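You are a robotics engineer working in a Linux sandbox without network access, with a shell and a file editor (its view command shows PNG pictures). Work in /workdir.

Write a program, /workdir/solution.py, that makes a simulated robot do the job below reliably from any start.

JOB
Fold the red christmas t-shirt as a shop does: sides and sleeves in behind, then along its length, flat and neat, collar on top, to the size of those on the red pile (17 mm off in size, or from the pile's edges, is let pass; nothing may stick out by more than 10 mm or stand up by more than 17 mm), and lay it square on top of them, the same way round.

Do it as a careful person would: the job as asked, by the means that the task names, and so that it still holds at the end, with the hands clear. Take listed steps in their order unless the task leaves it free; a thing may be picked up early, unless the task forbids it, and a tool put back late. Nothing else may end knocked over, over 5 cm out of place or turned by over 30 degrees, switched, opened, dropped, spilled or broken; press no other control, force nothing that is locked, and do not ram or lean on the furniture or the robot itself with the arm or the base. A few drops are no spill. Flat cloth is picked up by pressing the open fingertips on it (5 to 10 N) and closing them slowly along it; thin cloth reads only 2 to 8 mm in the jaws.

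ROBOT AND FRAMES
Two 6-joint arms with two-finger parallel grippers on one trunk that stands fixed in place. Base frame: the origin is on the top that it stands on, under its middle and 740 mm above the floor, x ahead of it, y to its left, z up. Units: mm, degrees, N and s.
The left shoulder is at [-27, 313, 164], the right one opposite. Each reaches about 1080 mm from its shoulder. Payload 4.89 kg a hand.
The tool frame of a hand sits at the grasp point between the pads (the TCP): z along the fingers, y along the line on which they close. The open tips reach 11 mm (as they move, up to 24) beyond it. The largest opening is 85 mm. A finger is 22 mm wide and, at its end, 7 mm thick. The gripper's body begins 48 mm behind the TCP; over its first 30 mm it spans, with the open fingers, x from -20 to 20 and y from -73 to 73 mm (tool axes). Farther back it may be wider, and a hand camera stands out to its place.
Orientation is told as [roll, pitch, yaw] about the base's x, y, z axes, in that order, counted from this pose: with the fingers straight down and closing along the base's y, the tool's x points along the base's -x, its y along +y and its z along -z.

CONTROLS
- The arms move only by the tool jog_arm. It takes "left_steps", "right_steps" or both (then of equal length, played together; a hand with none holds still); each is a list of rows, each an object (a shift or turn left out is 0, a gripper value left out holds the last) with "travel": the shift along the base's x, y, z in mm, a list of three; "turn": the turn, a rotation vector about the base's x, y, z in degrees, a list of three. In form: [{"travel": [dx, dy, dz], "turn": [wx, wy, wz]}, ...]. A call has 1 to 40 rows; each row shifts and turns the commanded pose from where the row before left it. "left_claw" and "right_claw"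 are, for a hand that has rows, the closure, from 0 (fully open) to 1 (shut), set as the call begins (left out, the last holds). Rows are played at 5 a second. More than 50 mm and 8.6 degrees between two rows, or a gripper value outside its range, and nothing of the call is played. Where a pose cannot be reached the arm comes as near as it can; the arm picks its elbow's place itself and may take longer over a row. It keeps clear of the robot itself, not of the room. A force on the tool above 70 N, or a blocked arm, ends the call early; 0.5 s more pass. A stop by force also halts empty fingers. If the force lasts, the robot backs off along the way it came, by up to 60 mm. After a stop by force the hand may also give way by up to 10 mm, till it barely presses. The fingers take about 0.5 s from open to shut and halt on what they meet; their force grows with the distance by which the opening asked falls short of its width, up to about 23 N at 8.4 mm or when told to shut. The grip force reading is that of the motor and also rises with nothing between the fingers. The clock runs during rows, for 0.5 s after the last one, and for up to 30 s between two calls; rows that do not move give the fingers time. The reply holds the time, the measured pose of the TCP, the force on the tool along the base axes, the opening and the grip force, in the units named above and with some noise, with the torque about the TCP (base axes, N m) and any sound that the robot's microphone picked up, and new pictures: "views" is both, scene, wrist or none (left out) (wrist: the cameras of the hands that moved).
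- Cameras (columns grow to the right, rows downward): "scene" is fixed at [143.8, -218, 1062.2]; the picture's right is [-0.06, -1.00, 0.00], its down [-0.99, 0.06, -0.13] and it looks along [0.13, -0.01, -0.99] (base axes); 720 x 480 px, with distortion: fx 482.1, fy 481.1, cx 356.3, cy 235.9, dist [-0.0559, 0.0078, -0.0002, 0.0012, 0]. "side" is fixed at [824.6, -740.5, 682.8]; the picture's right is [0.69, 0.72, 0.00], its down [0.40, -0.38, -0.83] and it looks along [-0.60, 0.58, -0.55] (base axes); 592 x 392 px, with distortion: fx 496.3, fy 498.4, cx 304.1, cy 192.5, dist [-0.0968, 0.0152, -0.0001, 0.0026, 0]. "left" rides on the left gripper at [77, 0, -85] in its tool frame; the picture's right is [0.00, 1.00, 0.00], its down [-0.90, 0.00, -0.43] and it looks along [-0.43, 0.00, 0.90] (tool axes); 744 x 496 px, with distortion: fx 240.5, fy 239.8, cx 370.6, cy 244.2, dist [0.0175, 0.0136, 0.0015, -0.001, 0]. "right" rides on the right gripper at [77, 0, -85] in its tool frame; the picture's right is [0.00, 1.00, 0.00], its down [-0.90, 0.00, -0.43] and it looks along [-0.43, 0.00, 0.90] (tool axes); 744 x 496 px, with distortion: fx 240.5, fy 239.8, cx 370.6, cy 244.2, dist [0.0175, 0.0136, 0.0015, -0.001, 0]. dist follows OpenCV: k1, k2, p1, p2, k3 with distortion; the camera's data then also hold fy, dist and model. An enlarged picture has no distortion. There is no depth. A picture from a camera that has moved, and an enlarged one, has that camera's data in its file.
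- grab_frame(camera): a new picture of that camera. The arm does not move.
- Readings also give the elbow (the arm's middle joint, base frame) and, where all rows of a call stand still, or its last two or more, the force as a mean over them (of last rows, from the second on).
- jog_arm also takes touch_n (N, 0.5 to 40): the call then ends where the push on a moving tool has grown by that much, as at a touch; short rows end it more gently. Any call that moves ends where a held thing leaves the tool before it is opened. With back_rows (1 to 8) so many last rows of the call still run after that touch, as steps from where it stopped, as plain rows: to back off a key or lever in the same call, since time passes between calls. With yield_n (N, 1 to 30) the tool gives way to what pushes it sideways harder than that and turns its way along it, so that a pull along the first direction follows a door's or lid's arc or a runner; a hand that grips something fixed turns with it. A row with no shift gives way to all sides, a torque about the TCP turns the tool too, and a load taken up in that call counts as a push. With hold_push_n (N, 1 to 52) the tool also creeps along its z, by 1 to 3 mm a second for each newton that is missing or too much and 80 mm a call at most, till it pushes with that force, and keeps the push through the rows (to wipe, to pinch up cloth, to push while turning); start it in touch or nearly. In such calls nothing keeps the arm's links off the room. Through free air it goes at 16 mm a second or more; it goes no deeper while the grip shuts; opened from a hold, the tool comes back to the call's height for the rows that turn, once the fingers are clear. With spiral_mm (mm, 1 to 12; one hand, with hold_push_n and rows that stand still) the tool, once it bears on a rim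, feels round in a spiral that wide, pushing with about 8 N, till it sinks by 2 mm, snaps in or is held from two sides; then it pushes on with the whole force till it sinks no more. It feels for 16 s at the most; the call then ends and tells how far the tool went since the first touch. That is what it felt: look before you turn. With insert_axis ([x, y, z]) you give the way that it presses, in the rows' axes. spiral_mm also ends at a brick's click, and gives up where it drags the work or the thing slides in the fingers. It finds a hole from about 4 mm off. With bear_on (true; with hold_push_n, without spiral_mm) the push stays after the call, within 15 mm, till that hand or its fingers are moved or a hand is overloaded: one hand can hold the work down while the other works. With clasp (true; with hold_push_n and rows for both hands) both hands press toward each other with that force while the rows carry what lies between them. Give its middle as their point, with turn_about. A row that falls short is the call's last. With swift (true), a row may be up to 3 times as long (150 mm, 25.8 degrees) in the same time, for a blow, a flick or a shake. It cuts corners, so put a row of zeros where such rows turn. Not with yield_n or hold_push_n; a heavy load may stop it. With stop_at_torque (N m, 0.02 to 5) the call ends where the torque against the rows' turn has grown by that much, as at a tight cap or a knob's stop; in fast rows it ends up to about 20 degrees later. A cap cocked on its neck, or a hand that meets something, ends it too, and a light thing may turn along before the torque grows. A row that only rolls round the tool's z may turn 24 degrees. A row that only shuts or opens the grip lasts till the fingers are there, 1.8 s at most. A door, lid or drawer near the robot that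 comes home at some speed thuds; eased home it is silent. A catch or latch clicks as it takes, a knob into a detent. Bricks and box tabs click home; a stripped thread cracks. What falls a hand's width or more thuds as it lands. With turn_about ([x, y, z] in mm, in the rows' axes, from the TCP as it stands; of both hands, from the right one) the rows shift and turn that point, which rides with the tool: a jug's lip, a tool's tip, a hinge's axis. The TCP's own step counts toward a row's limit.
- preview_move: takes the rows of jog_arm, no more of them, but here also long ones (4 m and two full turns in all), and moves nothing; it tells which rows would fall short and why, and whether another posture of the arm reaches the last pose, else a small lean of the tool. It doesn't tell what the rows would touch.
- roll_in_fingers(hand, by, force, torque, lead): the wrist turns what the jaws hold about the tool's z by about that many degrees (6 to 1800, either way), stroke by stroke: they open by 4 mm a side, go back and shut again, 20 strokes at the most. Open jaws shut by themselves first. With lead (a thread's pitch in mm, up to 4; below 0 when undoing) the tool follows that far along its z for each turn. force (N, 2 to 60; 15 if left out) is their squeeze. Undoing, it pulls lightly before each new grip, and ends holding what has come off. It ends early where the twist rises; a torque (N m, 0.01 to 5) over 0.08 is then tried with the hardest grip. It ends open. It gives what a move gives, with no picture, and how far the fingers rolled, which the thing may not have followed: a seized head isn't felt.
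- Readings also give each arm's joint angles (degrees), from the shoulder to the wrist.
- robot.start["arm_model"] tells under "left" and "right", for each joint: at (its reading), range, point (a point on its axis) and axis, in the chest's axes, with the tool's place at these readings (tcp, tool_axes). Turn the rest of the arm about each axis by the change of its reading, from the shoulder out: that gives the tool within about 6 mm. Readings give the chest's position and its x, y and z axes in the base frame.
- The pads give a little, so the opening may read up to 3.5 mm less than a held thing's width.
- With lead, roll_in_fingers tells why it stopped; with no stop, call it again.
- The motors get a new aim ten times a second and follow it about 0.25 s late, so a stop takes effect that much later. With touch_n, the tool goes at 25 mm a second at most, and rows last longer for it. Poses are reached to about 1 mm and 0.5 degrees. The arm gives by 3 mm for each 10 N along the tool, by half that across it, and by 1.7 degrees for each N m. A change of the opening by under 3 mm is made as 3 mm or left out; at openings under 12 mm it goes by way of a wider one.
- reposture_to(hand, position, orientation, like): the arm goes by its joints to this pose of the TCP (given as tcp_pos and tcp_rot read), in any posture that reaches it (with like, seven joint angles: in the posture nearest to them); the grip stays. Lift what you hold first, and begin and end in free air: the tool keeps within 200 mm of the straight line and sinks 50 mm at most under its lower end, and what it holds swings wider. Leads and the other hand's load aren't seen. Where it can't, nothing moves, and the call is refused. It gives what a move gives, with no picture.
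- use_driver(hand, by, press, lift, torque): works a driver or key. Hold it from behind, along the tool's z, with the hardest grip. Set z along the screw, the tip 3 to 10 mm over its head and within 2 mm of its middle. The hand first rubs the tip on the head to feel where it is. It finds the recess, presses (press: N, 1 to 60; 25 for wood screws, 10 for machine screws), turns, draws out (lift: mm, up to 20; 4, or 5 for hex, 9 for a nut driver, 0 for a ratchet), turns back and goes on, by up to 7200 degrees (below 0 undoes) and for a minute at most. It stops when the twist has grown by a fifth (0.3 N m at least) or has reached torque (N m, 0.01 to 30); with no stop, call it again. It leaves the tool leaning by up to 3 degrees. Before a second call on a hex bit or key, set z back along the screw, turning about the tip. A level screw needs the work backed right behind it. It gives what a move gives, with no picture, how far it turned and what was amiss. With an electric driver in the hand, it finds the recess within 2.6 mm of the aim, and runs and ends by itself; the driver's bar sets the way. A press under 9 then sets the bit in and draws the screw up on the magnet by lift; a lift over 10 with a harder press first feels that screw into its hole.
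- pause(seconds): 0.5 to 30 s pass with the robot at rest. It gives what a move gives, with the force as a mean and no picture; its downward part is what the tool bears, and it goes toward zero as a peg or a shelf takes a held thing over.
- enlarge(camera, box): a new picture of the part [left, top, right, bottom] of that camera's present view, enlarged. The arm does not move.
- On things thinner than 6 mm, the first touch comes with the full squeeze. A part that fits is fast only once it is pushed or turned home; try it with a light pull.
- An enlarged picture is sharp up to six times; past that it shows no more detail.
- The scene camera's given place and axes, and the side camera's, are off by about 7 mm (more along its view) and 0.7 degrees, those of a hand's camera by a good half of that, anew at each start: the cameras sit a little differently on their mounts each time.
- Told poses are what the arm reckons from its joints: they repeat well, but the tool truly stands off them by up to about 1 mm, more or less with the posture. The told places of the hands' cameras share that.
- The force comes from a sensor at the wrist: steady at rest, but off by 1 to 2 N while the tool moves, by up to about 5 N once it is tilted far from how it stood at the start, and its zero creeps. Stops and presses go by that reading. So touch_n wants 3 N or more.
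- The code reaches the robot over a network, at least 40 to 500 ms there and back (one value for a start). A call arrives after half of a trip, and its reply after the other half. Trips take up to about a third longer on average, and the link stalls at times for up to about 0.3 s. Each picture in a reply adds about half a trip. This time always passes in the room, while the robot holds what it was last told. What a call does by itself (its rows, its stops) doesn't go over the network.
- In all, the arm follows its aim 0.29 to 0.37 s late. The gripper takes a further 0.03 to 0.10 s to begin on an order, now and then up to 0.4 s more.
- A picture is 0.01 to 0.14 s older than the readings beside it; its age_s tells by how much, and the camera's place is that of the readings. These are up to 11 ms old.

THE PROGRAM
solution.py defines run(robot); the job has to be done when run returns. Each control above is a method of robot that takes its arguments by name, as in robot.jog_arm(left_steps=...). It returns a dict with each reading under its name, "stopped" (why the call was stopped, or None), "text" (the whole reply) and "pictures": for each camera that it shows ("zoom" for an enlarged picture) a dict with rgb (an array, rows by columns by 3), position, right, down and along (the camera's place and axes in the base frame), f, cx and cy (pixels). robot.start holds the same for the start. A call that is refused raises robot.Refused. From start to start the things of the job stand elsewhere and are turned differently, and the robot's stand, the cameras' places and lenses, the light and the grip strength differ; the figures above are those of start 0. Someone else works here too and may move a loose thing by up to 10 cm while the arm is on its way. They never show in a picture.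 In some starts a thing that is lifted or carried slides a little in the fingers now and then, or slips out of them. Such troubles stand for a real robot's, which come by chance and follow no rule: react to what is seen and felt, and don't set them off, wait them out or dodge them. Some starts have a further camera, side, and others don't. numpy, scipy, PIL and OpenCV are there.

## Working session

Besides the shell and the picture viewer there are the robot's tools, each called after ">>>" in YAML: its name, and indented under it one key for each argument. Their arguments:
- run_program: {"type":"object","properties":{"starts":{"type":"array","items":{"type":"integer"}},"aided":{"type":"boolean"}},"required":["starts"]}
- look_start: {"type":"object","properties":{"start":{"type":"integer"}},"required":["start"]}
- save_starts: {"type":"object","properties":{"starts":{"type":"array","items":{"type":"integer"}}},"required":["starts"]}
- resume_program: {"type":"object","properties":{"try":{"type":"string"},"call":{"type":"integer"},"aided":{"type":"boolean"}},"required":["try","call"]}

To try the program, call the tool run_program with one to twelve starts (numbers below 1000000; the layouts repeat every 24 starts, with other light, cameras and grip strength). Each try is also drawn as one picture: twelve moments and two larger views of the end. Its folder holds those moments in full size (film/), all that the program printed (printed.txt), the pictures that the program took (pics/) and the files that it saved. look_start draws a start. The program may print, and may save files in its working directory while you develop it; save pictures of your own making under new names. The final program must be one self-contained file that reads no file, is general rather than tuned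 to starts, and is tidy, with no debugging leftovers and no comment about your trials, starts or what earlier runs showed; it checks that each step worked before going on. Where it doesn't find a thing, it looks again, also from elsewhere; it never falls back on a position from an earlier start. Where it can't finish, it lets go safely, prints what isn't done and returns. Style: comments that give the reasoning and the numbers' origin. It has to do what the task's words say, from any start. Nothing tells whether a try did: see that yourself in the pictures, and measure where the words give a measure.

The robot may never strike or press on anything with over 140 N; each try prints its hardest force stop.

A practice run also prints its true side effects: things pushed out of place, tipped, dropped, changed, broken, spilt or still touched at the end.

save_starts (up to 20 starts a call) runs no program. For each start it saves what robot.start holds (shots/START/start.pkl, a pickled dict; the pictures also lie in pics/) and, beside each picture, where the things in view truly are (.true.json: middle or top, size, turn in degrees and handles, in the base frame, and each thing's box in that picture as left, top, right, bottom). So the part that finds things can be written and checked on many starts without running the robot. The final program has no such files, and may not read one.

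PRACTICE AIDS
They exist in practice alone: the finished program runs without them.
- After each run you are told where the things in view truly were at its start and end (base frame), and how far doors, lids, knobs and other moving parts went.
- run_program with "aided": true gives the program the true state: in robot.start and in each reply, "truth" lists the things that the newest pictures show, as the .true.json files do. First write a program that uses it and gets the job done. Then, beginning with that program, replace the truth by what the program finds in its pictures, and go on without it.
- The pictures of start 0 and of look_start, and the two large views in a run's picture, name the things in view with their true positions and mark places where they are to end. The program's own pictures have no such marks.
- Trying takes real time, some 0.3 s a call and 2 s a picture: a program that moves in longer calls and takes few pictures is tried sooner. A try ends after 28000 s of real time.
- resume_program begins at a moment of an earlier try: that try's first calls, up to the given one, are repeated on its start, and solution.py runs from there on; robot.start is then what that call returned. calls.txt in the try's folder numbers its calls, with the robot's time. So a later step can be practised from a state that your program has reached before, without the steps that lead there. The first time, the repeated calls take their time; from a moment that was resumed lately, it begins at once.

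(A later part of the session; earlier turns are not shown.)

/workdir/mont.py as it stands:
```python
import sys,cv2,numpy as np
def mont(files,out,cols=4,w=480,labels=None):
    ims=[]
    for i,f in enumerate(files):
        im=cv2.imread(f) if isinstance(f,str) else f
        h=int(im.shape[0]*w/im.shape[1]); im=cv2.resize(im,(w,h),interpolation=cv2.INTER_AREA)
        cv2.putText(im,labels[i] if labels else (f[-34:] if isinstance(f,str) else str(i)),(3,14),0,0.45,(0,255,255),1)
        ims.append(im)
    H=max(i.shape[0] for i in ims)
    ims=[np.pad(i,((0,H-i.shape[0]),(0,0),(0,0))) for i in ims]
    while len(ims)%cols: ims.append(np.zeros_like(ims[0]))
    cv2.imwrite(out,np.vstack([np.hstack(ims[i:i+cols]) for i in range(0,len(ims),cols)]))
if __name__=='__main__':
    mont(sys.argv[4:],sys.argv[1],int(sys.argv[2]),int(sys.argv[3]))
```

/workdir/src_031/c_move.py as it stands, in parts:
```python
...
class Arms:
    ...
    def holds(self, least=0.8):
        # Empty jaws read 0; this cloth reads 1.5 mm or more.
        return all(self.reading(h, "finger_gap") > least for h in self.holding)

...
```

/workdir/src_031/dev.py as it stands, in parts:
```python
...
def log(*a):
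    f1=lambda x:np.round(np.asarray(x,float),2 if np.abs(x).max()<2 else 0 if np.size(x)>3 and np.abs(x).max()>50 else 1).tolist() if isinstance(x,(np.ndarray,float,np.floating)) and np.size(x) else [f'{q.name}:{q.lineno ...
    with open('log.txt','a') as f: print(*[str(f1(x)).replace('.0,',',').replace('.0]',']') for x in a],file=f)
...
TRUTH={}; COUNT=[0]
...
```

View /workdir/v/m.png

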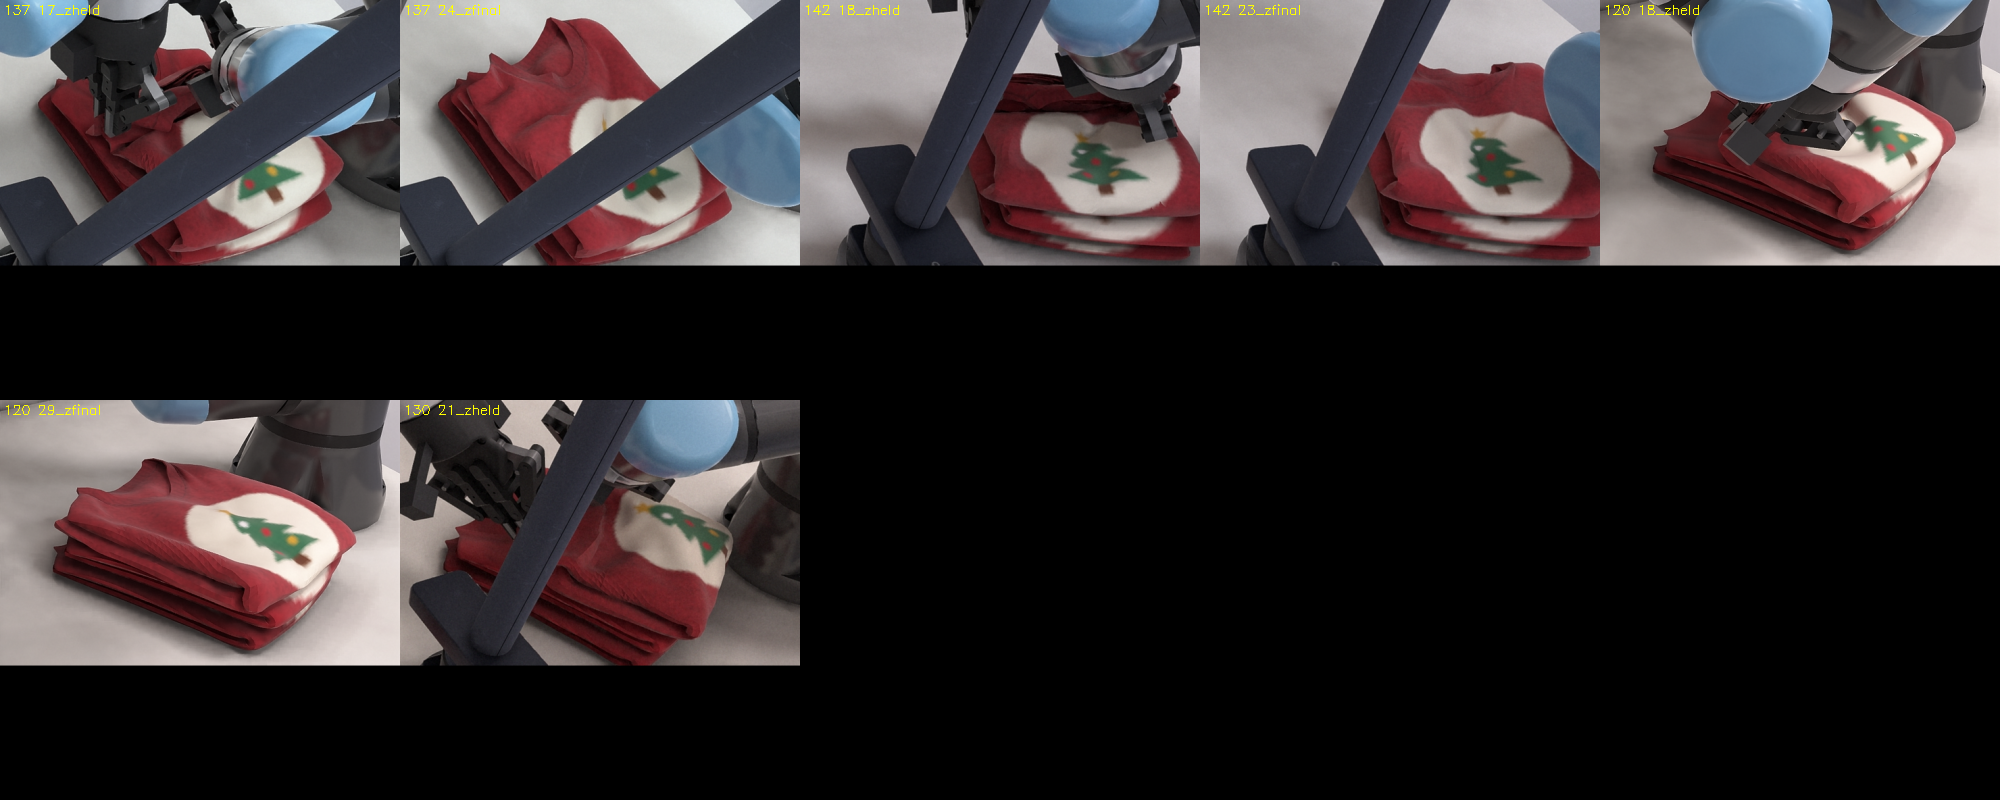

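```bash
cd /workdir && cat > t31.py <<'EOF'
import sys,glob,re,ast,numpy as np
for run in sys.argv[1:]:
  for d in sorted(glob.glob(f'runs/{run}_start*')):
    k=int(d.split('start')[-1]); L=open(d+'/log.txt').read().split('\n')
    carry=None; pk=None; aside=None; beh=None; strip=None; holds=None; first=None
    for i,l in enumerate(L):
        m=re.match(r'(carry|packet|aside|inspect|behind|strip|TRUTH|   holds|RESULT) (.*)',l)
        if not m: continue
        key,rest=m.groups(); key=key.strip()
        if key=='carry': carry=rest
        if key=='packet': pk=rest
        if key=='holds': holds=rest
        if key=='strip': strip=rest
        if key=='aside': aside=rest
        if key=='behind': beh=rest
        if key=='inspect' and carry:
            ls=re.findall(r'\[\[.*?\]\]',carry); ls=[np.array(ast.literal_eval(x)) for x in ls]
            print(run,k,'L%d'%(k%24),'pk',pk[:14],'lean',*[x.ravel() for x in ls[1:3]],ls[-1].ravel(),'gap',beh.split()[-1],'as',aside,'|',rest)
            carry=None
EOF
python3 t31.py 029 030 031 | sed 's/  */ /g' | sort -k3,3V | cut -c1-230; for k in 143 140 124 134; do echo == $k; grep -E "^(ready|spread|laid|TROUBLE|strip|half|side|slide|packet|beyond|carry)" runs/031_start$k/log.txt | cut -c1-110 | head -50; done
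```

```text
029 72 L0 pk [186.6, 232.7] lean [-15 -25 -10 -10] [-27 -27 -16 -9] [-35 -15 -32 -13] gap 61 as -21.7 | [0.7, 29.5, 6.7, -6] [[-6.1, -102.4]] [-6.1, -50.4]
030 96 L0 pk [189.5, 223.8] lean [-21 -24 -16 -35] [-31 -24 -23 -41] [-39 -5 -29 -29] gap 58 as -27.7 -17.1 | [12.4, 9.9, 9.2, 5.3] [[-14.1, -80.3]] 12.3
031 120 L0 pk [186, 226.7] [ lean [-19 -23 -13 -34] [-32 -25 -23 -41] [-39 -5 -25 -31] gap 58 as -28.4 | [18, 10.1, 10.1, -0.4] [[-12.5, -77.6]] 8.6
029 73 L1 pk [185.9, 225.7] lean [ -6 -17 -3 0] [ -8 -20 -2 1] [-17 -23 0 -1] gap 58 as -5.1 | [4, 33.2, 11.8, -6.2] [[5.9, -101.6]] [5.9, -49.6]
029 74 L2 pk [189.5, 227.3] lean [ 0 -4 0 0] [-1 -5 0 0] [-2 -8 0 0] gap 58 as -0.4 | [1.7, 31.1, 13, -5.5] [[10.1, -106.3]] [10.1, -54.3]
030 99 L3 pk [183.8, 226.3] lean [-11 -19 -10 -12] [-18 -24 -11 -13] [-28 -23 -23 -17] gap 58 as -14.9 0.0 | [3, 8.5, 8.9, -6.7] [[-3.9, -75.7]] 7.7
031 124 L4 pk [187.2, 230.8] lean [ 0 -8 0 0] [ 0 -10 0 0] [ 0 -16 -1 0] gap 66 as -0.47 | [3.1, 25.8, 17.6, -6.2] [[2.6, -86.7]] 17.7
029 77 L5 pk [181.5, 233.3] lean [-22 60 -26 51] [-14 50 -15 41] [-10 26 -13 22] gap 66 as -14.8 | [-0.9, 31, -2.6, -1.4] [[13.3, -109.3]] [13.3, -57.3]
030 101 L5 pk [189.4, 229.1] lean [-24 47 -28 47] [-13 37 -16 39] [-10 16 -10 20] gap 62 as -14.9 0.0 | [3.7, 20.5, -3.3, -2.1] [[-1.1, -95.8]] 27.8
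031 125 L5 pk [186, 228.1] [ lean [-20 60 -26 51] [-13 49 -15 42] [ -7 28 -12 24] gap 66 as -14.6 | [-3, 11.6, 2.6, -1.4] [[17.4, -91.9]] 22.9
030 102 L6 pk [187.9, 238.2] lean [-2 -4 -1 -7] [-3 -4 -1 -8] [-13 -7 -4 -14] gap 65 as -2.0 0.0 | [13.7, 19.5, 2.4, -3.3] [[-9.4, -74.4]] 6.4
029 80 L8 pk [187.4, 231.5] lean [ -2 2 -7 -28] [ -3 2 -10 -31] [-10 2 -29 -34] gap 70 as -6.8 | [4.6, 13.4, 7.1, -1.4] [[-1.3, -78.6]] [-1.3, -26.6]
030 104 L8 pk [189.7, 237.3] lean [ -2 1 -8 -30] [ -3 1 -12 -33] [ -7 1 -30 -36] gap 66 as -7.4 -23.8 | [4.1, 21.1, 11.1, -1.1] [[25.3, -64.5]] 13.3
031 128 L8 pk [193.6, 235.1] lean [ -2 2 -9 -30] [ -3 2 -12 -33] [ -8 2 -31 -36] gap 66 as -7.7 | [11.4, 10.6, 5.7, -1.3] [[19.2, -66.9]] 6.2
031 130 L10 pk [185.3, 231.1] lean [-11 40 -37 -19] [-10 37 -33 -19] [-12 37 -40 -25] gap 66 as -15.0 | [11.2, 24, 9.6, -0] [[33, -87.5]] 20.0
029 83 L11 pk [185.2, 231.7] lean [ -4 15 -18 -39] [ -6 15 -23 -42] [ -9 16 -37 -34] gap 60 as -14.5 | [14.3, 14.3, 2.7, -1.8] [[-0.3, -91.9]] [-0.3, -39.9]
030 109 L13 pk [187.8, 229.5] lean [ -2 -1 -20 46] [ -2 0 -13 40] [-1 0 -8 20] gap 66 as -7.5 0.0 | [7.4, 20.8, -2.2, -1.2] [[3.2, -95.1]] 27.1
029 86 L14 pk [189.4, 233.1] lean [-23 60 -35 73] [-15 47 -19 62] [-11 25 -9 37] gap 60 as -18.0 | [7.2, 26.6, 3.2, -0.9] [[-5.1, -105.4]] [-5.1, -53.4]
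030 110 L14 pk [186.5, 226.4] lean [-21 60 -33 77] [-15 48 -18 65] [-11 23 -7 37] gap 58 as -16.9 0.0 | [6.7, 25.3, 3.3, -1.8] [[-9.4, -101.3]] 33.3
030 112 L16 pk [190, 229.7] [ lean [-19 66 -57 -31] [-28 64 -44 20] [-14 29 -19 15] gap 61 as -40.5 0.0 | [19.3, 4.4, 2.1, -1.5] [[-0.6, -86.9]] 21.6
031 136 L16 pk [188.6, 229.2] lean [-75 83 -59 -62] [-80 -14 -47 98] [-42 -5 -14 41] gap 58 as -63.0 | [29.3, 12.2, -0.6, -1.9] [[-23.8, -99.4]] 30.4
031 137 L17 pk [185.1, 231.9] lean [ -2 19 -9 -23] [ -4 16 -13 -24] [-11 9 -33 -28] gap 66 as -8.6 | [1, 5.3, 4.7, 13.7] [[12.6, -46.4]] -0.31
029 91 L19 pk [197.7, 237.2] lean [ 0 -2 0 0] [ 0 -3 0 0] [ 0 -4 0 0] gap 66 as -0.13 | [10.9, 34.1, 6, -6.6] [[-23.1, -100.6]] [-23.1, -48.6]
031 139 L19 pk [180.3, 233.1] lean [ 0 -5 -1 1] [-1 -6 -1 1] [ -2 -10 0 0] gap 66 as -0.9 | [5.9, 25.5, 2.4, -6] [[-5.7, -87.3]] 18.3
030 117 L21 pk [190.5, 226.3] lean [ 1 -10 -1 3] [ 0 -11 -1 3] [ -3 -16 -1 2] gap 58 as -0.44 0.0 | [3, 14, 10.1, -6.2] [[-4.7, -81.6]] 13.6
031 142 L22 pk [186.3, 232.3] lean [ -2 1 -5 -27] [ -4 0 -9 -30] [-10 0 -33 -35] gap 66 as -6.5 | [11.3, 0.9, 5.6, -1] [[-0.7, -55.6]] -0.9
== 143
ready? 0.04 0.19 [-125.5, 122.3] 31.1 False
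spread 0.19 False False False []
laid 272.6 510.0 109.7
ready? 0.13 0.19 [225.7, 439.2] -88.1 False
spread 0.19 False False False [0]
laid 272.6 510.0 48.0
ready? 0.16 0.22 [142.8, -23.7] 71.0 False
spread 0.22 False False True [0]
laid 262.4 510.0 144.7
ready? 0.48 0.3 [424.9, 330.7] -103.6 False
spread 0.3 False True False []
ready? 0.54 0.39 [242, 250.7] -20.8 False
spread 0.32 False True False []
ready? 0.69 0.42 [331, 27.2] 80.6 False
spread 0.42 False True False []
laid 272.6 510.0 109.7
ready? 0.09 0.2 [99.9, 52.4] 52.2 True
spread 0.2 False False False [0]
laid 272.6 510.0 109.7
ready? 0.23 0.31 [77.1, 76.4] 38.4 False
spread 0.31 False False True [0]
laid 272.6 510.0 159.7
ready? 0.68 0.41 [519.2, 202.7] -177.3 True
spread 0.41 False True False []
ready? 1.0 0.89 [330.3, 25.7] 81.1 False
side 1 1 [86.3, 86.3] [152.4, 182.7] 0 [341.2, 23.9] 81.6 [[566, 349, 0, 81, -3, -2], [482, 12, 0, 81, 0, 0]]
half [-5, 1.9] 1.04 [84, 88, 90, 89, 90, 90, 92, 90, 88, 90, 93, 92, 91]
slide [81, 2, 72, 3] [60, 60]
half [3, 1.5] 1.69 [90, 95, 96, 95, 96, 98, 100, 100, 98, 101, 105, 106, 104]
side -1 7 [81.1, 62.3] [145.6, 188] 0 [414.2, 20.8] 85.6 [[261, 382, 0, -49, 11, -10], [281, 40, 0, -94, 0, 0]
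beyond [-120.8, -101.3]
strip [181.5, 428.6] [91, 91, 89, 89, 87, 86, 85, 84, 86, 89, 89, 91] [86, 91, 90, 89, 89, 90, 89, 87, 81, 82,
packet [185, 232.4] [-89.2, 90.6] 1.0 [-83.3, 88] [90, 91, 90, 89, 88, 90] [92, 90, 88, 89, 91, 91]
carry 19 14 0 12 [[7, -8], [-4, -8]] [[-1, -19], [2, 33]] [[-1, -19], [1, 31]] [[-2, -19], [1, 28]] [[-2, -18]
== 140
ready? 0.04 0.17 [-75.5, -112.3] 39.8 False
spread 0.17 False False False []
laid 211.0 510.0 45.0
ready? 0.22 0.28 [78.1, -16.2] 59.0 False
spread 0.28 False False True [1]
laid 211.0 510.0 69.1
ready? 0.53 0.38 [307.5, 337.3] -77.0 True
spread 0.38 False True False []
ready? 0.98 0.88 [329.9, -67.1] 79.7 False
side 1 4 [87.5, 87.5] [151, 188] 0 [340.8, -69.1] 80.2 [[578, 246, 0, 54, -6, -6], [480, -84, 0, 80, 0, 0]]
half [-8.1, 0.6] 1.9 [87, 88, 90, 91, 91, 92, 92, 92, 90, 91, 95, 97, 95]
side -1 9 [90.3, 74.9] [145.6, 188] 0 [337.7, -69.2] 81.6 [[211, 302, 0, -53, 10, -12], [206, -41, 0, 82, 0, 0
beyond [-188.2, -149.5]
strip [181.3, 434.9] [90, 90, 89, 87, 86, 85, 85, 85, 86, 88, 89, 91] [85, 87, 89, 90, 90, 89, 88, 86, 83, 81,
packet [204.1, 230.1] [-99.8, 101.8] 0.78 [-90.8, 82] [96, 96, 95, 96, 98, 99] [86, 87, 88, 94, 101, 102]
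TROUBLE the packet is not of the pile's size ['attempt:1979', 'persist:1508', 'lay:1782', 'measure:1777']
ready? 0.53 0.37 [307.6, 205.7] -7.0 False
spread 0.25 False False False []
laid 208.9 510.0 45.0
ready? 0.43 0.28 [377.7, 296.1] -149.0 False
spread 0.28 False True False [1]
ready? 0.65 0.53 [297.9, -65.4] 77.9 False
spread 0.53 False False False []
laid 208.9 510.0 45.0
ready? 0.27 0.36 [64.8, -38] 45.8 True
spread 0.36 False False True [0]
laid 208.9 510.0 66.1
ready? 0.62 0.43 [517.6, 100] 179.3 False
spread 0.43 False True False []
ready? 0.85 0.64 [340.6, -73.4] 82.8 True
spread 0.64 True True False []
ready? 0.92 0.84 [341.1, -78.3] 81.9 False
side 1 4 [86.5, 86.5] [145.7, 188] 0 [352.1, -79.9] 82.3 [[577, 244, 0, 56, -6, -6], [487, -89, 0, 82, 0, 0]]
half [-2.5, 3.9] 0.89 [89, 89, 90, 91, 91, 91, 90, 88, 86, 86, 88, 91, 89]
side -1 8 [87.7, 79.1] [147.2, 188] 0 [343.1, -82.8] 82.7 [[209, 288, 0, -72, 6, -14], [209, -57, 0, 83, 0, 0]
beyond [-191.1, -161.3]
strip [185.1, 435.9] [89, 92, 92, 93, 93, 92, 91, 88, 90, 88, 88, 89] [89, 90, 91, 92, 92, 92, 91, 90, 88, 88,
packet [188.2, 230.6] [-90.1, 94.1] 1.0 [-86.6, 92.5] [94, 93, 93, 92, 91, 90] [92, 93, 92, 90, 93, 94]
carry 19 14 0 29 [[-10, -8], [9, -8]] [[-9, 23], [-13, 42]] [[-7, 19], [-6, 36]] [[-6, 12], [-3, 27]] [[-6, 7]
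== 124
ready? 0.13 0.3 [467.3, -132.5] -153.5 False
spread 0.21 False False False []
laid 243.3 351.0 238.7
ready? 0.3 0.18 [279, -120.4] -178.8 False
spread 0.18 False True False [1]
ready? 0.52 0.36 [154.2, -140.8] 46.3 False
spread 0.23 False False False []
TROUBLE the shirt's tail is not to be seen ['lay_by_tail:1299']
ready? 0.39 0.39 [197.4, -113.4] 5.5 False
spread 0.17 False False False []
laid 243.3 351.0 238.7
ready? 0.13 0.19 [-116.7, -184] -3.4 False
spread 0.19 False False False [0]
laid 243.3 351.0 238.7
ready? 0.09 0.14 [-129.5, -215.2] 11.6 False
spread 0.14 False False False [0]
laid 243.3 351.0 260.0
ready? 0.23 0.14 [268.7, -196.3] 166.4 False
spread 0.14 False False True [1]
laid 243.3 351.0 260.0
ready? 0.54 0.32 [359.4, -145.8] 179.9 False
spread 0.32 False True False []
ready? 0.97 0.82 [226.5, 30] -75.5 False
slide [-20, 12, -115, 4] 40.0
half [-0.7, 2.1] 1.62 [152, 160, 159, 157, 157, 154, 154, 153, 158, 173, 188, 198, 152]
side -1 0 [87, 87] [147.2, 174.9] 0 [238.2, 31.1] -94.2 [[373, 12, 0, -94, 0, 0], [379, -334, 0, 86, 0, 0]]
half [-2.4, 0.8] 0.53 [96, 96, 95, 94, 94, 93, 93, 93, 93, 94, 95, 94, 95]
slide [77, 4, 94, 3] [-60, -60]
half [-2.4, -1.3] -0.95 [98, 98, 99, 98, 97, 96, 97, 99, 98, 99, 100, 101, 101]
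side 1 82 [79.2, 69] [145.8, 188] 0 [295.5, 31] -90.4 [[161, 23, 0, 89, 0, 0], [113, -319, 0, 64, 19, 36]]
beyond [-6.8, 2.2]
strip [183.1, 441.3] [89, 91, 91, 90, 90, 90, 90, 90, 89, 91, 91, 91] [90, 91, 91, 89, 89, 87, 85, 85, 83, 82,
packet [187.2, 230.8] [-93.2, 91.9] 1.0 [-85, 86.8] [93, 93, 93, 94, 94, 93] [93, 92, 90, 90, 89, 91]
carry 19 14 0 4 [[5, -8], [7, -7]] [[0, -8], [0, 0]] [[0, -10], [0, 0]] [[-1, -13], [0, 0]] [[0, -16], [-1, 0]
== 134
ready? 0.04 0.2 [-7.9, -92.8] 63.0 False
spread 0.2 False False False []
laid 200.0 510.0 45.0
ready? 0.35 0.21 [298.6, 64.9] -169.5 False
spread 0.21 False False False [0]
laid 200.0 510.0 45.0
ready? 0.42 0.27 [363.8, 173] -139.0 False
spread 0.27 False False True [0]
laid 200.0 510.0 52.9
ready? 0.43 0.33 [529, 28.2] 167.7 False
spread 0.33 False True False []
ready? 0.3 0.29 [409.3, 290.1] -115.5 True
spread 0.29 False False False []
laid 200.0 510.0 45.0
ready? 0.17 0.3 [79.4, 200.7] -35.0 False
spread 0.3 False False True [1]
laid 200.0 510.0 52.9
ready? 0.77 0.49 [529.4, 81.5] -176.9 False
spread 0.49 False True False []
ready? 1.0 0.89 [334.5, -110.7] 78.5 False
slide [-3, -1.7, -17.6, 0.9] -40.0
half [0.65, 0.49] -1.92 [158, 157, 156, 157, 158, 159, 158, 158, 203, 224, 237, 206, 142]
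side 1 4 [86.1, 86.1] [145.3, 188] 0 [345.2, -113.1] 80.2 [[583, 202, 0, 54, -6, -6], [479, -127, 0, 80, 0, 0]
half [-3.2, -1.5] 1.35 [90, 90, 89, 91, 90, 90, 90, 88, 87, 86, 88, 88, 91]
side -1 5 [86.6, 79.2] [148.4, 188] 0 [337.7, -110.5] 81.0 [[215, 267, 0, 82, 0, -14], [203, -80, 0, 82, 0, 0]
beyond [-194.1, -147.8]
strip [193.7, 444.8] [80, 82, 83, 86, 86, 88, 90, 92, 92, 94, 97, 96] [96, 97, 96, 96, 95, 95, 93, 92, 91, 91,
packet [198.6, 223.4] [-97.2, 98.9] 0.95 [-96.8, 96.2] [99, 99, 98, 98, 97, 97] [96, 95, 95, 96, 96, 99]
TROUBLE the packet is not of the pile's size ['attempt:1979', 'persist:1508', 'lay:1782', 'measure:1777']
ready? 0.54 0.36 [308.2, 208.6] -12.9 False
spread 0.25 False False False []
laid 200.0 510.0 45.0
ready? 0.28 0.24 [257.1, 255.5] -107.9 False
spread 0.24 False False True [0]
laid 200.0 510.0 52.9
ready? 0.13 0.28 [112.3, 195.8] -38.3 False
spread 0.28 False False False []
laid 200.0 510.0 45.0
ready? 0.21 0.32 [75.7, -52] 34.7 False
spread 0.32 False False True [0]
laid 200.0 510.0 52.9
ready? 0.72 0.47 [516.9, 66.5] -178.1 False
spread 0.47 False True False []
```

```bash
cd /workdir && cat > t32.py <<'EOF'
import sys,glob,re,ast,numpy as np
rows=[]
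for run in sys.argv[1:]:
  for d in sorted(glob.glob(f'runs/{run}_start*')):
    k=int(d.split('start')[-1]); L=open(d+'/log.txt').read().split('\n')
    carry=None; holds=None
    for i,l in enumerate(L):
        m=re.match(r'(carry|packet|aside|inspect|behind|strip|TRUTH|   holds|RESULT) (.*)',l)
        if not m: continue
        key,rest=m.groups(); key=key.strip()
        if key=='carry': carry=rest
        if key=='packet': pk=ast.literal_eval(re.match(r'\[.*?\]',rest).group())
        if key=='holds': holds=rest
        if key=='strip': strip=ast.literal_eval(re.match(r'\[.*?\]',rest).group())
        if key=='aside': aside=rest
        if key=='inspect' and carry:
            ls=[np.array(ast.literal_eval(x)) for x in re.findall(r'\[\[.*?\]\]',carry)]
            f,s,h=[np.array(ast.literal_eval(x)) for x in re.findall(r'\[.*?\]',holds)]; gap=float(holds.split()[-1])
            ex=ast.literal_eval(re.match(r'\[.*?\]',rest).group()); t=np.array(ast.literal_eval(re.search(r'\[\[.*?\]\]',rest).group())); t=t[np.argmax(t[:,1])]
            held=s+7-gap
            print(run,k,'L%d'%(k%24),'strip %.0f len %.0f held'%(strip[1],pk[1]),(held-f).round(),'over',(h-held).round(),'lean7',ls[2][:,1],'lean9',ls[-1][:,1],'back %.0f tree %.0f %.0f bf %.1f'%(ex[1],t[0],t[1],ex[1]-0.32*(-57-t[1])))
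            carry=None
EOF
python3 t32.py 029 030 031 | sort -k3,3V; cat src/c_move.py
```

```text
029 72 L0 strip 441 len 233 held [156. 169.] over [28. 22.] lean7 [-27  -9] lean9 [-15 -13] back 30 tree -6 -102 bf 15.0
030 96 L0 strip 449 len 224 held [158. 158.] over [30. 46.] lean7 [-24 -41] lean9 [ -5 -29] back 10 tree -14 -80 bf 2.4
031 120 L0 strip 446 len 227 held [167. 156.] over [27. 40.] lean7 [-25 -41] lean9 [ -5 -31] back 10 tree -12 -78 bf 3.5
029 73 L1 strip 441 len 226 held [160. 158.] over [29. 37.] lean7 [-20   1] lean9 [-23  -1] back 33 tree 6 -102 bf 18.9
029 74 L2 strip 445 len 227 held [164. 173.] over [25. 23.] lean7 [-5  0] lean9 [-8  0] back 31 tree 10 -106 bf 15.3
030 99 L3 strip 445 len 226 held [157. 157.] over [25. 43.] lean7 [-24 -13] lean9 [-23 -17] back 8 tree -4 -76 bf 2.5
031 124 L4 strip 441 len 231 held [155. 167.] over [25. 19.] lean7 [-10   0] lean9 [-16   0] back 26 tree 3 -87 bf 16.3
029 77 L5 strip 442 len 233 held [172. 156.] over [12. 32.] lean7 [50 41] lean9 [26 22] back 31 tree 13 -109 bf 14.3
030 101 L5 strip 446 len 229 held [170. 155.] over [22. 39.] lean7 [37 39] lean9 [16 20] back 20 tree -1 -96 bf 8.1
031 125 L5 strip 437 len 228 held [167. 149.] over [20. 39.] lean7 [49 42] lean9 [28 24] back 12 tree 17 -92 bf 0.4
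030 102 L6 strip 444 len 238 held [162. 162.] over [22. 26.] lean7 [-4 -8] lean9 [ -7 -14] back 20 tree -9 -74 bf 13.9
029 80 L8 strip 440 len 232 held [153. 149.] over [24. 51.] lean7 [  2 -31] lean9 [  2 -34] back 13 tree -1 -79 bf 6.5
030 104 L8 strip 437 len 237 held [168. 150.] over [ 1. 35.] lean7 [  1 -33] lean9 [  1 -36] back 21 tree 25 -64 bf 18.7
031 128 L8 strip 439 len 235 held [158. 146.] over [21. 42.] lean7 [  2 -33] lean9 [  2 -36] back 11 tree 19 -67 bf 7.4
031 130 L10 strip 439 len 231 held [170. 147.] over [ 4. 44.] lean7 [ 37 -19] lean9 [ 37 -25] back 24 tree 33 -88 bf 14.2
029 83 L11 strip 440 len 232 held [168. 155.] over [22. 36.] lean7 [ 15 -42] lean9 [ 16 -34] back 14 tree -0 -92 bf 3.1
030 109 L13 strip 438 len 230 held [168. 156.] over [ 6. 31.] lean7 [ 0 40] lean9 [ 0 20] back 21 tree 3 -95 bf 8.6
029 86 L14 strip 443 len 233 held [162. 168.] over [25. 22.] lean7 [47 62] lean9 [25 37] back 27 tree -5 -105 bf 11.1
030 110 L14 strip 448 len 226 held [158. 168.] over [35. 37.] lean7 [48 65] lean9 [23 37] back 25 tree -9 -101 bf 11.1
030 112 L16 strip 438 len 230 held [165. 154.] over [22. 41.] lean7 [64 20] lean9 [29 15] back 4 tree -1 -87 bf -5.2
031 136 L16 strip 445 len 229 held [170. 164.] over [27. 27.] lean7 [-14  98] lean9 [-5 41] back 12 tree -24 -99 bf -1.4
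031 137 L17 strip 443 len 232 held [168. 155.] over [18. 22.] lean7 [ 16 -24] lean9 [  9 -28] back 5 tree 13 -46 bf 8.7
029 91 L19 strip 437 len 237 held [163. 161.] over [14. 11.] lean7 [-3  0] lean9 [-4  0] back 34 tree -23 -101 bf 20.1
031 139 L19 strip 446 len 233 held [162. 153.] over [16. 42.] lean7 [-6  1] lean9 [-10   0] back 26 tree -6 -87 bf 15.8
030 117 L21 strip 445 len 226 held [162. 159.] over [35. 38.] lean7 [-11   3] lean9 [-16   2] back 14 tree -5 -82 bf 6.1
031 142 L22 strip 441 len 232 held [165. 156.] over [18. 35.] lean7 [  0 -30] lean9 [  0 -35] back 1 tree -1 -56 bf 1.3
# ---------------------------------------------------------------------------
# Moving the arms
# ---------------------------------------------------------------------------

OPEN = 85.0                     # the largest opening
CLEAR = 90.0                    # fingertips this high pass over any heap of one shirt
Choice = namedtuple("Choice", "cost way hands gap")


def parked(hand, yaw=0.0):
    """Out of the way: ahead of the arm's own base and above all cloth, and so
    far out that its shoulder is swung away from the table's middle."""
    return at((340, 1.35 * BASES[hand, 1]), 260, yaw, give=IDLE)


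def lowest(pose, gap):
    """The z of a pose at which its fingers touch the table. A leaning fingertip
    (22 mm wide) touches with its corner, and open fingers are shorter than
    shut ones by about gap^2 / 900."""
    sideways, lengthways = np.abs(heading(pose[3] + np.array([0, 90])) @ np.radians(pose[4:6]))
    return 11 * sideways + (gap / 2 + 5) * lengthways - gap ** 2 / 900


class Arms:
    """Both arms, with the poses and openings that were last asked of them."""

    def __init__(self, robot):
        self.robot, self.reply = robot, robot.start
        self.poses, self.gaps, self.holding = np.zeros((2, 6)), [OPEN, OPEN], []
        self.walls, self.pile = [], None        # what to keep off, once it has been seen
        self.read_back()

    def reading(self, hand, name):
        return np.asarray(self.reply[HANDS[hand] + "_" + name], float)

    def time(self):
        return self.reply["time_s"] - self.robot.start["time_s"]

    def leeway(self):
        """By how many mm the limits on a fold are eased. They lie some mm inside
        the job's own; after two whole tries, a near miss is rather kept than undone."""
        return max(self.time() - 900, 0) / 200

    def read_back(self):
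        """Take the measured poses for the commanded ones."""
        for hand in (0, 1):
            turn = Rotation.from_euler("xyz", self.reading(hand, "tcp_rot"), degrees=True)
            back = turn.apply(UP)
            lean = unit(back[:2]) * np.degrees(np.arccos(min(back[2], 1)))
            yaw = (Rotation.from_rotvec([*across(lean), 0], degrees=True).inv() * turn).as_rotvec(degrees=True)[2]
            yaw = self.poses[hand, 3] + wrap(yaw - self.poses[hand, 3])
            self.poses[hand] = np.r_[self.reading(hand, "tcp_pos") - TIP * back, yaw, lean]

    def here(self, hand, shift=(0, 0, 0), give=HOLDING):
        return np.r_[self.poses[hand] + np.r_[shift, 0, 0, 0], give]

    @staticmethod
    def rows(poses, step, turn_step):
        """Both hands' rows from the first pair of poses through the others."""
        rows, frames = [[], []], [tcp_frame(p) for p in poses[0]]
        for start, end in zip(poses, poses[1:]):
            change = end - start
            turn = np.abs(change[:, 3]) + length(change[:, 4:])
            count = int(np.ceil(max((length(change[:, :3]) + 0.45 * turn).max() / step, turn.max() / turn_step) - 0.001))
            for k in range(1, count + 1):
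                for hand in (0, 1):
                    place, rot = tcp_frame(start[hand] + change[hand] * k / count)
                    rows[hand].append({"travel": (place - frames[hand][0]).tolist(),
                                       "turn": (rot * frames[hand][1].inv()).as_rotvec(degrees=True).tolist()})
                    frames[hand] = place, rot
        return rows

    def in_reach(self, poses):
        """Whether the robot's own check passes the way from here too."""
        for coarse in (1, 1.5, 2, 3, 5):
            left, right = self.rows([self.poses, *poses], 45 * coarse, 10 * coarse)
            if len(left) <= 40:
                break
        text = self.robot.preview_move(left_steps=left, right_steps=right)["text"] if left else ""
        if "fall short" in text: log("    preview", len(left), text[:350])  # DEV
        return "fall short" not in text

    def plan(self, tracks):
        """A free way from here through {hand: waypoints}, and its cost. A hand
        without a track steps aside if it is empty and in the way."""
        count = len(next(iter(tracks.values())))
        way = []
        for hand in (0, 1):
            aside = HOLDING if hand in self.holding or self.poses[hand, 2] < CLEAR - 5 else (150, 150, 0, 90, 30, 30)
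            way.append([self.here(hand, give=np.zeros(6))]
                       + list(tracks.get(hand, [self.here(hand, give=aside)] * count)))
        # The balls are only a likeness: where the robot objects, more room is left.
        for margin in (14, 26, 40):
            poses, cost, room = make_room(np.stack(way, 1), self.gaps, self.walls, False, margin)
            if room < 0:
                break
            if self.in_reach(poses[1:]):
                return poses[1:], cost
        raise Trouble("there is no free way")

    def play(self, poses, step=45, gaps=(), rest=0, mend=True, **options):
        """Go through pairs of poses, by at most `step` mm a row, with new
        openings {hand: gap}; then stand still for `rest` rows."""
        for hand in gaps:
            self.gaps[hand] = gaps[hand]
        rows = [some + [{}] * max(rest, not some) for some in self.rows([self.poses, *poses], step, 8)]
        self.poses, short, poses = poses[-1].copy(), False, np.array(poses)
        for k in range(0, len(rows[0]), 40):
            for hand, name in enumerate(HANDS):
                options.update({name + "_steps": rows[hand][k:k + 40], name + "_claw": 1 - self.gaps[hand] / OPEN})
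            self.reply = self.robot.jog_arm(**options)
            trace_reply(self)  # DEV
            short |= "out of reach" in self.reply["text"]
            if self.reply["stopped"]:
                self.read_back()
                if "touch_n" in options:
                    return
                if "left the tool" in self.reply["stopped"] and not self.holding:
                    # Cloth that clung to an empty finger has dropped off, as it should.
                    nearest = np.argmin(length(poses[..., :3] - self.poses[:, :3]).sum(1))
                    return self.play(poses[nearest:], step, rest=rest)
                raise Trouble("a move ended early: %s" % self.reply["stopped"])
        if short:
            # Falling short on the way does no harm if the hands get there in the end.
            self.read_back()
            off = np.abs(self.poses - poses[-1]).max()
            log("short", self.poses - poses[-1])  # DEV
            if off > (25 if mend else 5):
                raise Trouble("a place is out of reach")
            if off > 2 and mend:
                self.play(poses[-1:], mend=False)

    def move(self, tracks, **options):
        self.play(self.plan(tracks)[0], **options)

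    def shift(self, shifts, **options):
        """Short straight moves: {hand: [dx, dy, dz]}."""
        self.move({hand: [self.here(hand, shift)] for hand, shift in shifts.items()}, **options)

    def way_to(self, goals):
        """Poses by which empty hands go up, over and through {hand: waypoints};
        where that way is barred, they go higher or by their parking places."""
        rise = {h: self.here(h, (0, 0, max(0, CLEAR - self.poses[h, 2])), ALOFT) for h in goals}
        tries = []
        for detour in (0, 1, 2):
            tracks = {}
            for h, goal in goals.items():
                via = [np.r_[rise[h][:6] + (goal[0] - rise[h])[:6] * t, PASSING] for t in (1 / 3, 2 / 3)]
                for point in via:
                    point[2], point[8] = max(point[2], CLEAR + 20) + 120 * (detour == 1), 0
                    if detour == 2:
                        point[:3] = parked(h)[:3]
                tracks[h] = [rise[h], *via, *goal]
            try:
                tries.append(self.plan(tracks))
            except Trouble:
                continue
            if tries[-1][1] < 20:
                break
        if not tries:
            raise Trouble("there is no free way")
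        return min(tries, key=lambda found: found[1])[0]

    def choices(self, way, gap, orders=None, loaded=False, margin=14.0, behind=False):
        """Share out the tracks of a way [n, 1 or 2, 12] among the hands. The
        jaws close alike at yaws half a turn apart, so those are tried too.
        Gives each Choice that can be bent to be free, the least strained first."""
        way, choices = np.array(way), []
        for order in orders or ([(0, 1), (1, 0)] if way.shape[1] == 2 else [(0,), (1,)]):
            if len(order) == 2 and (way[:, order[1], 1] - way[:, order[0], 1]).max() > 150:
                continue            # the arms would cross
            turned = []
            for k, hand in enumerate(order):
                options = [way[:, k] + np.eye(12)[3] * 180 * n for n in range(-3, 4)]
                turned.append([t for t in options if arm_shape(hand, t[:, :6], gap)[1][:, 2].min() > -70])
            for tracks in itertools.product(*turned):
                pairs = np.array([[self.here(h) if h in self.holding else parked(h) for h in (0, 1)]] * len(way))
                pairs[:, order] = np.stack(tracks, 1)
                pairs[..., :6], cost, room = make_room(pairs, [gap, gap], self.walls, loaded, margin, behind)
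                if room >= 5:
                    cost += sum(abs(pairs[0, h, 3] - self.poses[h, 3]) for h in order) / 200
                    choices.append(Choice(cost, pairs, list(order), gap))
        return sorted(choices, key=lambda choice: choice.cost)

    def choose(self, way, gap, orders=None):
        for choice in self.choices(way, gap, orders):
            log("choice", choice.cost, choice.hands)  # DEV
            return choice
        raise Trouble("the hands can't reach there")

    def approach(self, choice):
        """Poses by which the hands come to the choice's first waypoints."""
        first, hands = choice.way[0], choice.hands
        goals = {h: [np.r_[first[h, :2], max(CLEAR, first[h, 2] + 60), first[h, 3:6], ALOFT], first[h]] for h in hands}
        for other in {0, 1} - set(hands) - set(self.holding):
            goals[other] = [first[other]] * 2
        for hand in hands:
            self.gaps[hand] = choice.gap
        return self.way_to(goals)

    def press(self, choice, thickness=0.0, force=7.5):
        """Press the fingertips on the cloth at the choice's first waypoints."""
        hands, gap = choice.hands, choice.gap
        *over, last = self.approach(choice)

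        def down_to(z):
            target = last.copy()
            for h in hands:
                target[h, 2] += z + thickness + lowest(last[h], gap)
            return target

        def pushes():
            return np.array([self.reading(h, "wrist_force")[2] for h in hands]) - zero

        # The sensor's zero shifts with the lean, which matters to a light press.
        way, zero = [*over, down_to(30), down_to(8), down_to(0)], 0
        if force < 5:
            self.play(way[:-2], rest=1)
            way, zero = way[-2:], pushes()
        self.play(way)
        # The arm gives 0.3 mm a newton. Loose cloth gives more and a leaning
        # finger may jam, so each step tells how long the next has to be.
        # Fingers that splay may hide the push, so they go no deeper than 12 N would take.
        stiffness, floor = np.full(len(hands), 3.3), down_to(-thickness - 3.6)[hands, 2]
        for _ in range(12):
            before, depth_left = pushes(), self.poses[hands, 2] - floor
            good = ((before > 0.67 * force) | (depth_left < 0.3)) & (before < 1.5 * force)
            if good.all():
                return
            longest = np.minimum(np.where(before > 2.5, 1.6, 3), depth_left)
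            step = np.where(good, 0, np.clip((force - before) / stiffness, -3, longest))
            target = self.poses.copy()
            target[hands, 2] -= step
            with contextlib.suppress(Trouble):      # a stop by force backs off by itself
                self.play([target])
            stiffness = np.clip(np.abs(pushes() - before) / (np.abs(step) + 0.01), 0.8, 20)

    def sweep(self, hands, gap, inward):
        """Shut the pressed jaws in short steps, while the hands follow so that
        one finger stands still and the other sweeps the cloth `inward` against it."""
        start = self.poses.copy()
        for opening in np.r_[np.arange(gap - 11, 14, -11), 0]:
            target = start.copy()
            target[hands, :3] += np.r_[inward * (gap - max(opening, 10)) / 2, (gap ** 2 - opening ** 2) / 900]
            self.play([target], gaps={h: opening for h in hands}, rest=3 * (opening == 0))
        self.holding += hands

    def pinch(self, choice, outward, thickness=0.0, force=7.5):
        """Press and close; `outward` points from each hold to the cloth's edge."""
        hands, gap = choice.hands, choice.gap
        self.press(choice, thickness, force)
        target = self.poses.copy()
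        target[hands, 2] += [lowest(target[h], 0) - lowest(target[h], gap) for h in hands]
        self.play([target], gaps={h: 0 for h in hands}, rest=3)
        self.holding += hands
        if not self.holds():
            self.release(30 * outward, gap, hands, 20)
            raise Missed("the fingers did not catch the cloth")

    def holds(self, least=0.8):
        # Empty jaws read 0; this cloth reads 1.5 mm or more.
        return all(self.reading(h, "finger_gap") > least for h in self.holding)

    def check_hold(self, least=0.8):
        if not self.holds(least):
            raise Trouble("the cloth has slipped from a hand")

    def follow(self, way, **options):
        """Carry the cloth through pairs of waypoints."""
        self.move(dict(enumerate(zip(*way))), **options)
        self.check_hold()

    def stretch(self, most):
        """Draw the hands apart till the cloth is taut. Gives their distance."""
        apart = self.poses[0, :2] - self.poses[1, :2]
        shift = np.r_[unit(apart) * (most - length(apart)) / 2, 0]
        self.shift({0: shift, 1: -shift}, step=8, touch_n=3)
        self.read_back()
        self.check_hold()
        log("span", length(self.poses[0, :2] - self.poses[1, :2]))  # DEV
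        return length(self.poses[0, :2] - self.poses[1, :2])

    def stroke(self, hand, shift):
        """As much of a low stroke as leaves the pile alone. The leading
        finger's corner stands 20 mm farther from the hand's middle than its pad."""
        shares = np.linspace(0, 1, 11)
        room = self.pile.distance(self.poses[hand, :2] + np.outer(shares, shift))
        free = (room >= min(self.gaps[hand] / 2 + 20, room[0])) | (room[0] < 0)
        return np.max(shares * free.cumprod()) * shift

    def release(self, wipe=None, gap=30.0, hands=None, rise=0.0):
        """Open a little, and rise clear. The edge that was held stands between
        the jaws; a low stroke of each hand by `wipe` lays it down first."""
        hands = list(self.holding if hands is None else hands)
        self.holding = [h for h in self.holding if h not in hands]
        if hands:
            self.play([self.poses], gaps={h: gap for h in hands})
            strokes = {h: (0, 0) if wipe is None else self.stroke(h, wipe) for h in hands}
            self.move({h: [self.here(h, (*strokes[h], rise)), self.here(h, (*strokes[h], 50), ALOFT)] for h in hands}, step=14)

    def set_down(self, place):
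        """After trouble: lower whatever is still held at a place, let go and rise."""
        self.read_back()
        holding = [h for h in self.holding if self.reading(h, "finger_gap") > 0.5]
        if holding and self.poses[holding, 2].max() > CLEAR:
            shift = place - self.poses[holding, :2].mean(0)
            for tracks in ({h: [self.here(h, (0, 0, max(0, 450 - self.poses[h, 2])), ALOFT),
                                self.here(h, (*shift, max(0, 450 - self.poses[h, 2])), ALOFT),
                                self.here(h, (*shift, CLEAR - self.poses[h, 2]), ALOFT)] for h in holding},
                           {h: [self.here(h, (0, 0, CLEAR - self.poses[h, 2]), PASSING)] for h in holding}):
                with contextlib.suppress(Trouble):
                    self.move(tracks)
                    break
        with contextlib.suppress(Trouble):
            self.release(hands=[h for h in (0, 1) if h in self.holding or self.poses[h, 2] < CLEAR - 5])
```

```bash
cd /workdir && python3 - <<'EOF'
import glob,cv2,numpy as np
from mont import mont
ims=[];L=[]
for run,k in (('031',130),('030',104),('031',128),('031',125),('030',101),('031',142),('031',124),('031',139)):
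    fs=sorted(glob.glob(f'runs/{run}_start{k}/s[0-9]*.png'))
    fi=[i for i,f in enumerate(fs) if f.endswith('_final.png')][0]
    for pat in ('_strip.png','_packet.png'):
        f=[f for f in fs[:fi] if f.endswith(pat)][-1]; ims.append(cv2.imread(f)); L.append(f'{k} {pat}')
    ims.append(cv2.imread(fs[fi])); L.append(f'{k} final')
ims=[np.pad(im,((0,max(im.shape[:2])-im.shape[0]),(0,max(im.shape[:2])-im.shape[1]),(0,0))) for im in ims]
mont(ims,'v/m.png',6,330,L)
EOF
```

```text
(no output)
```

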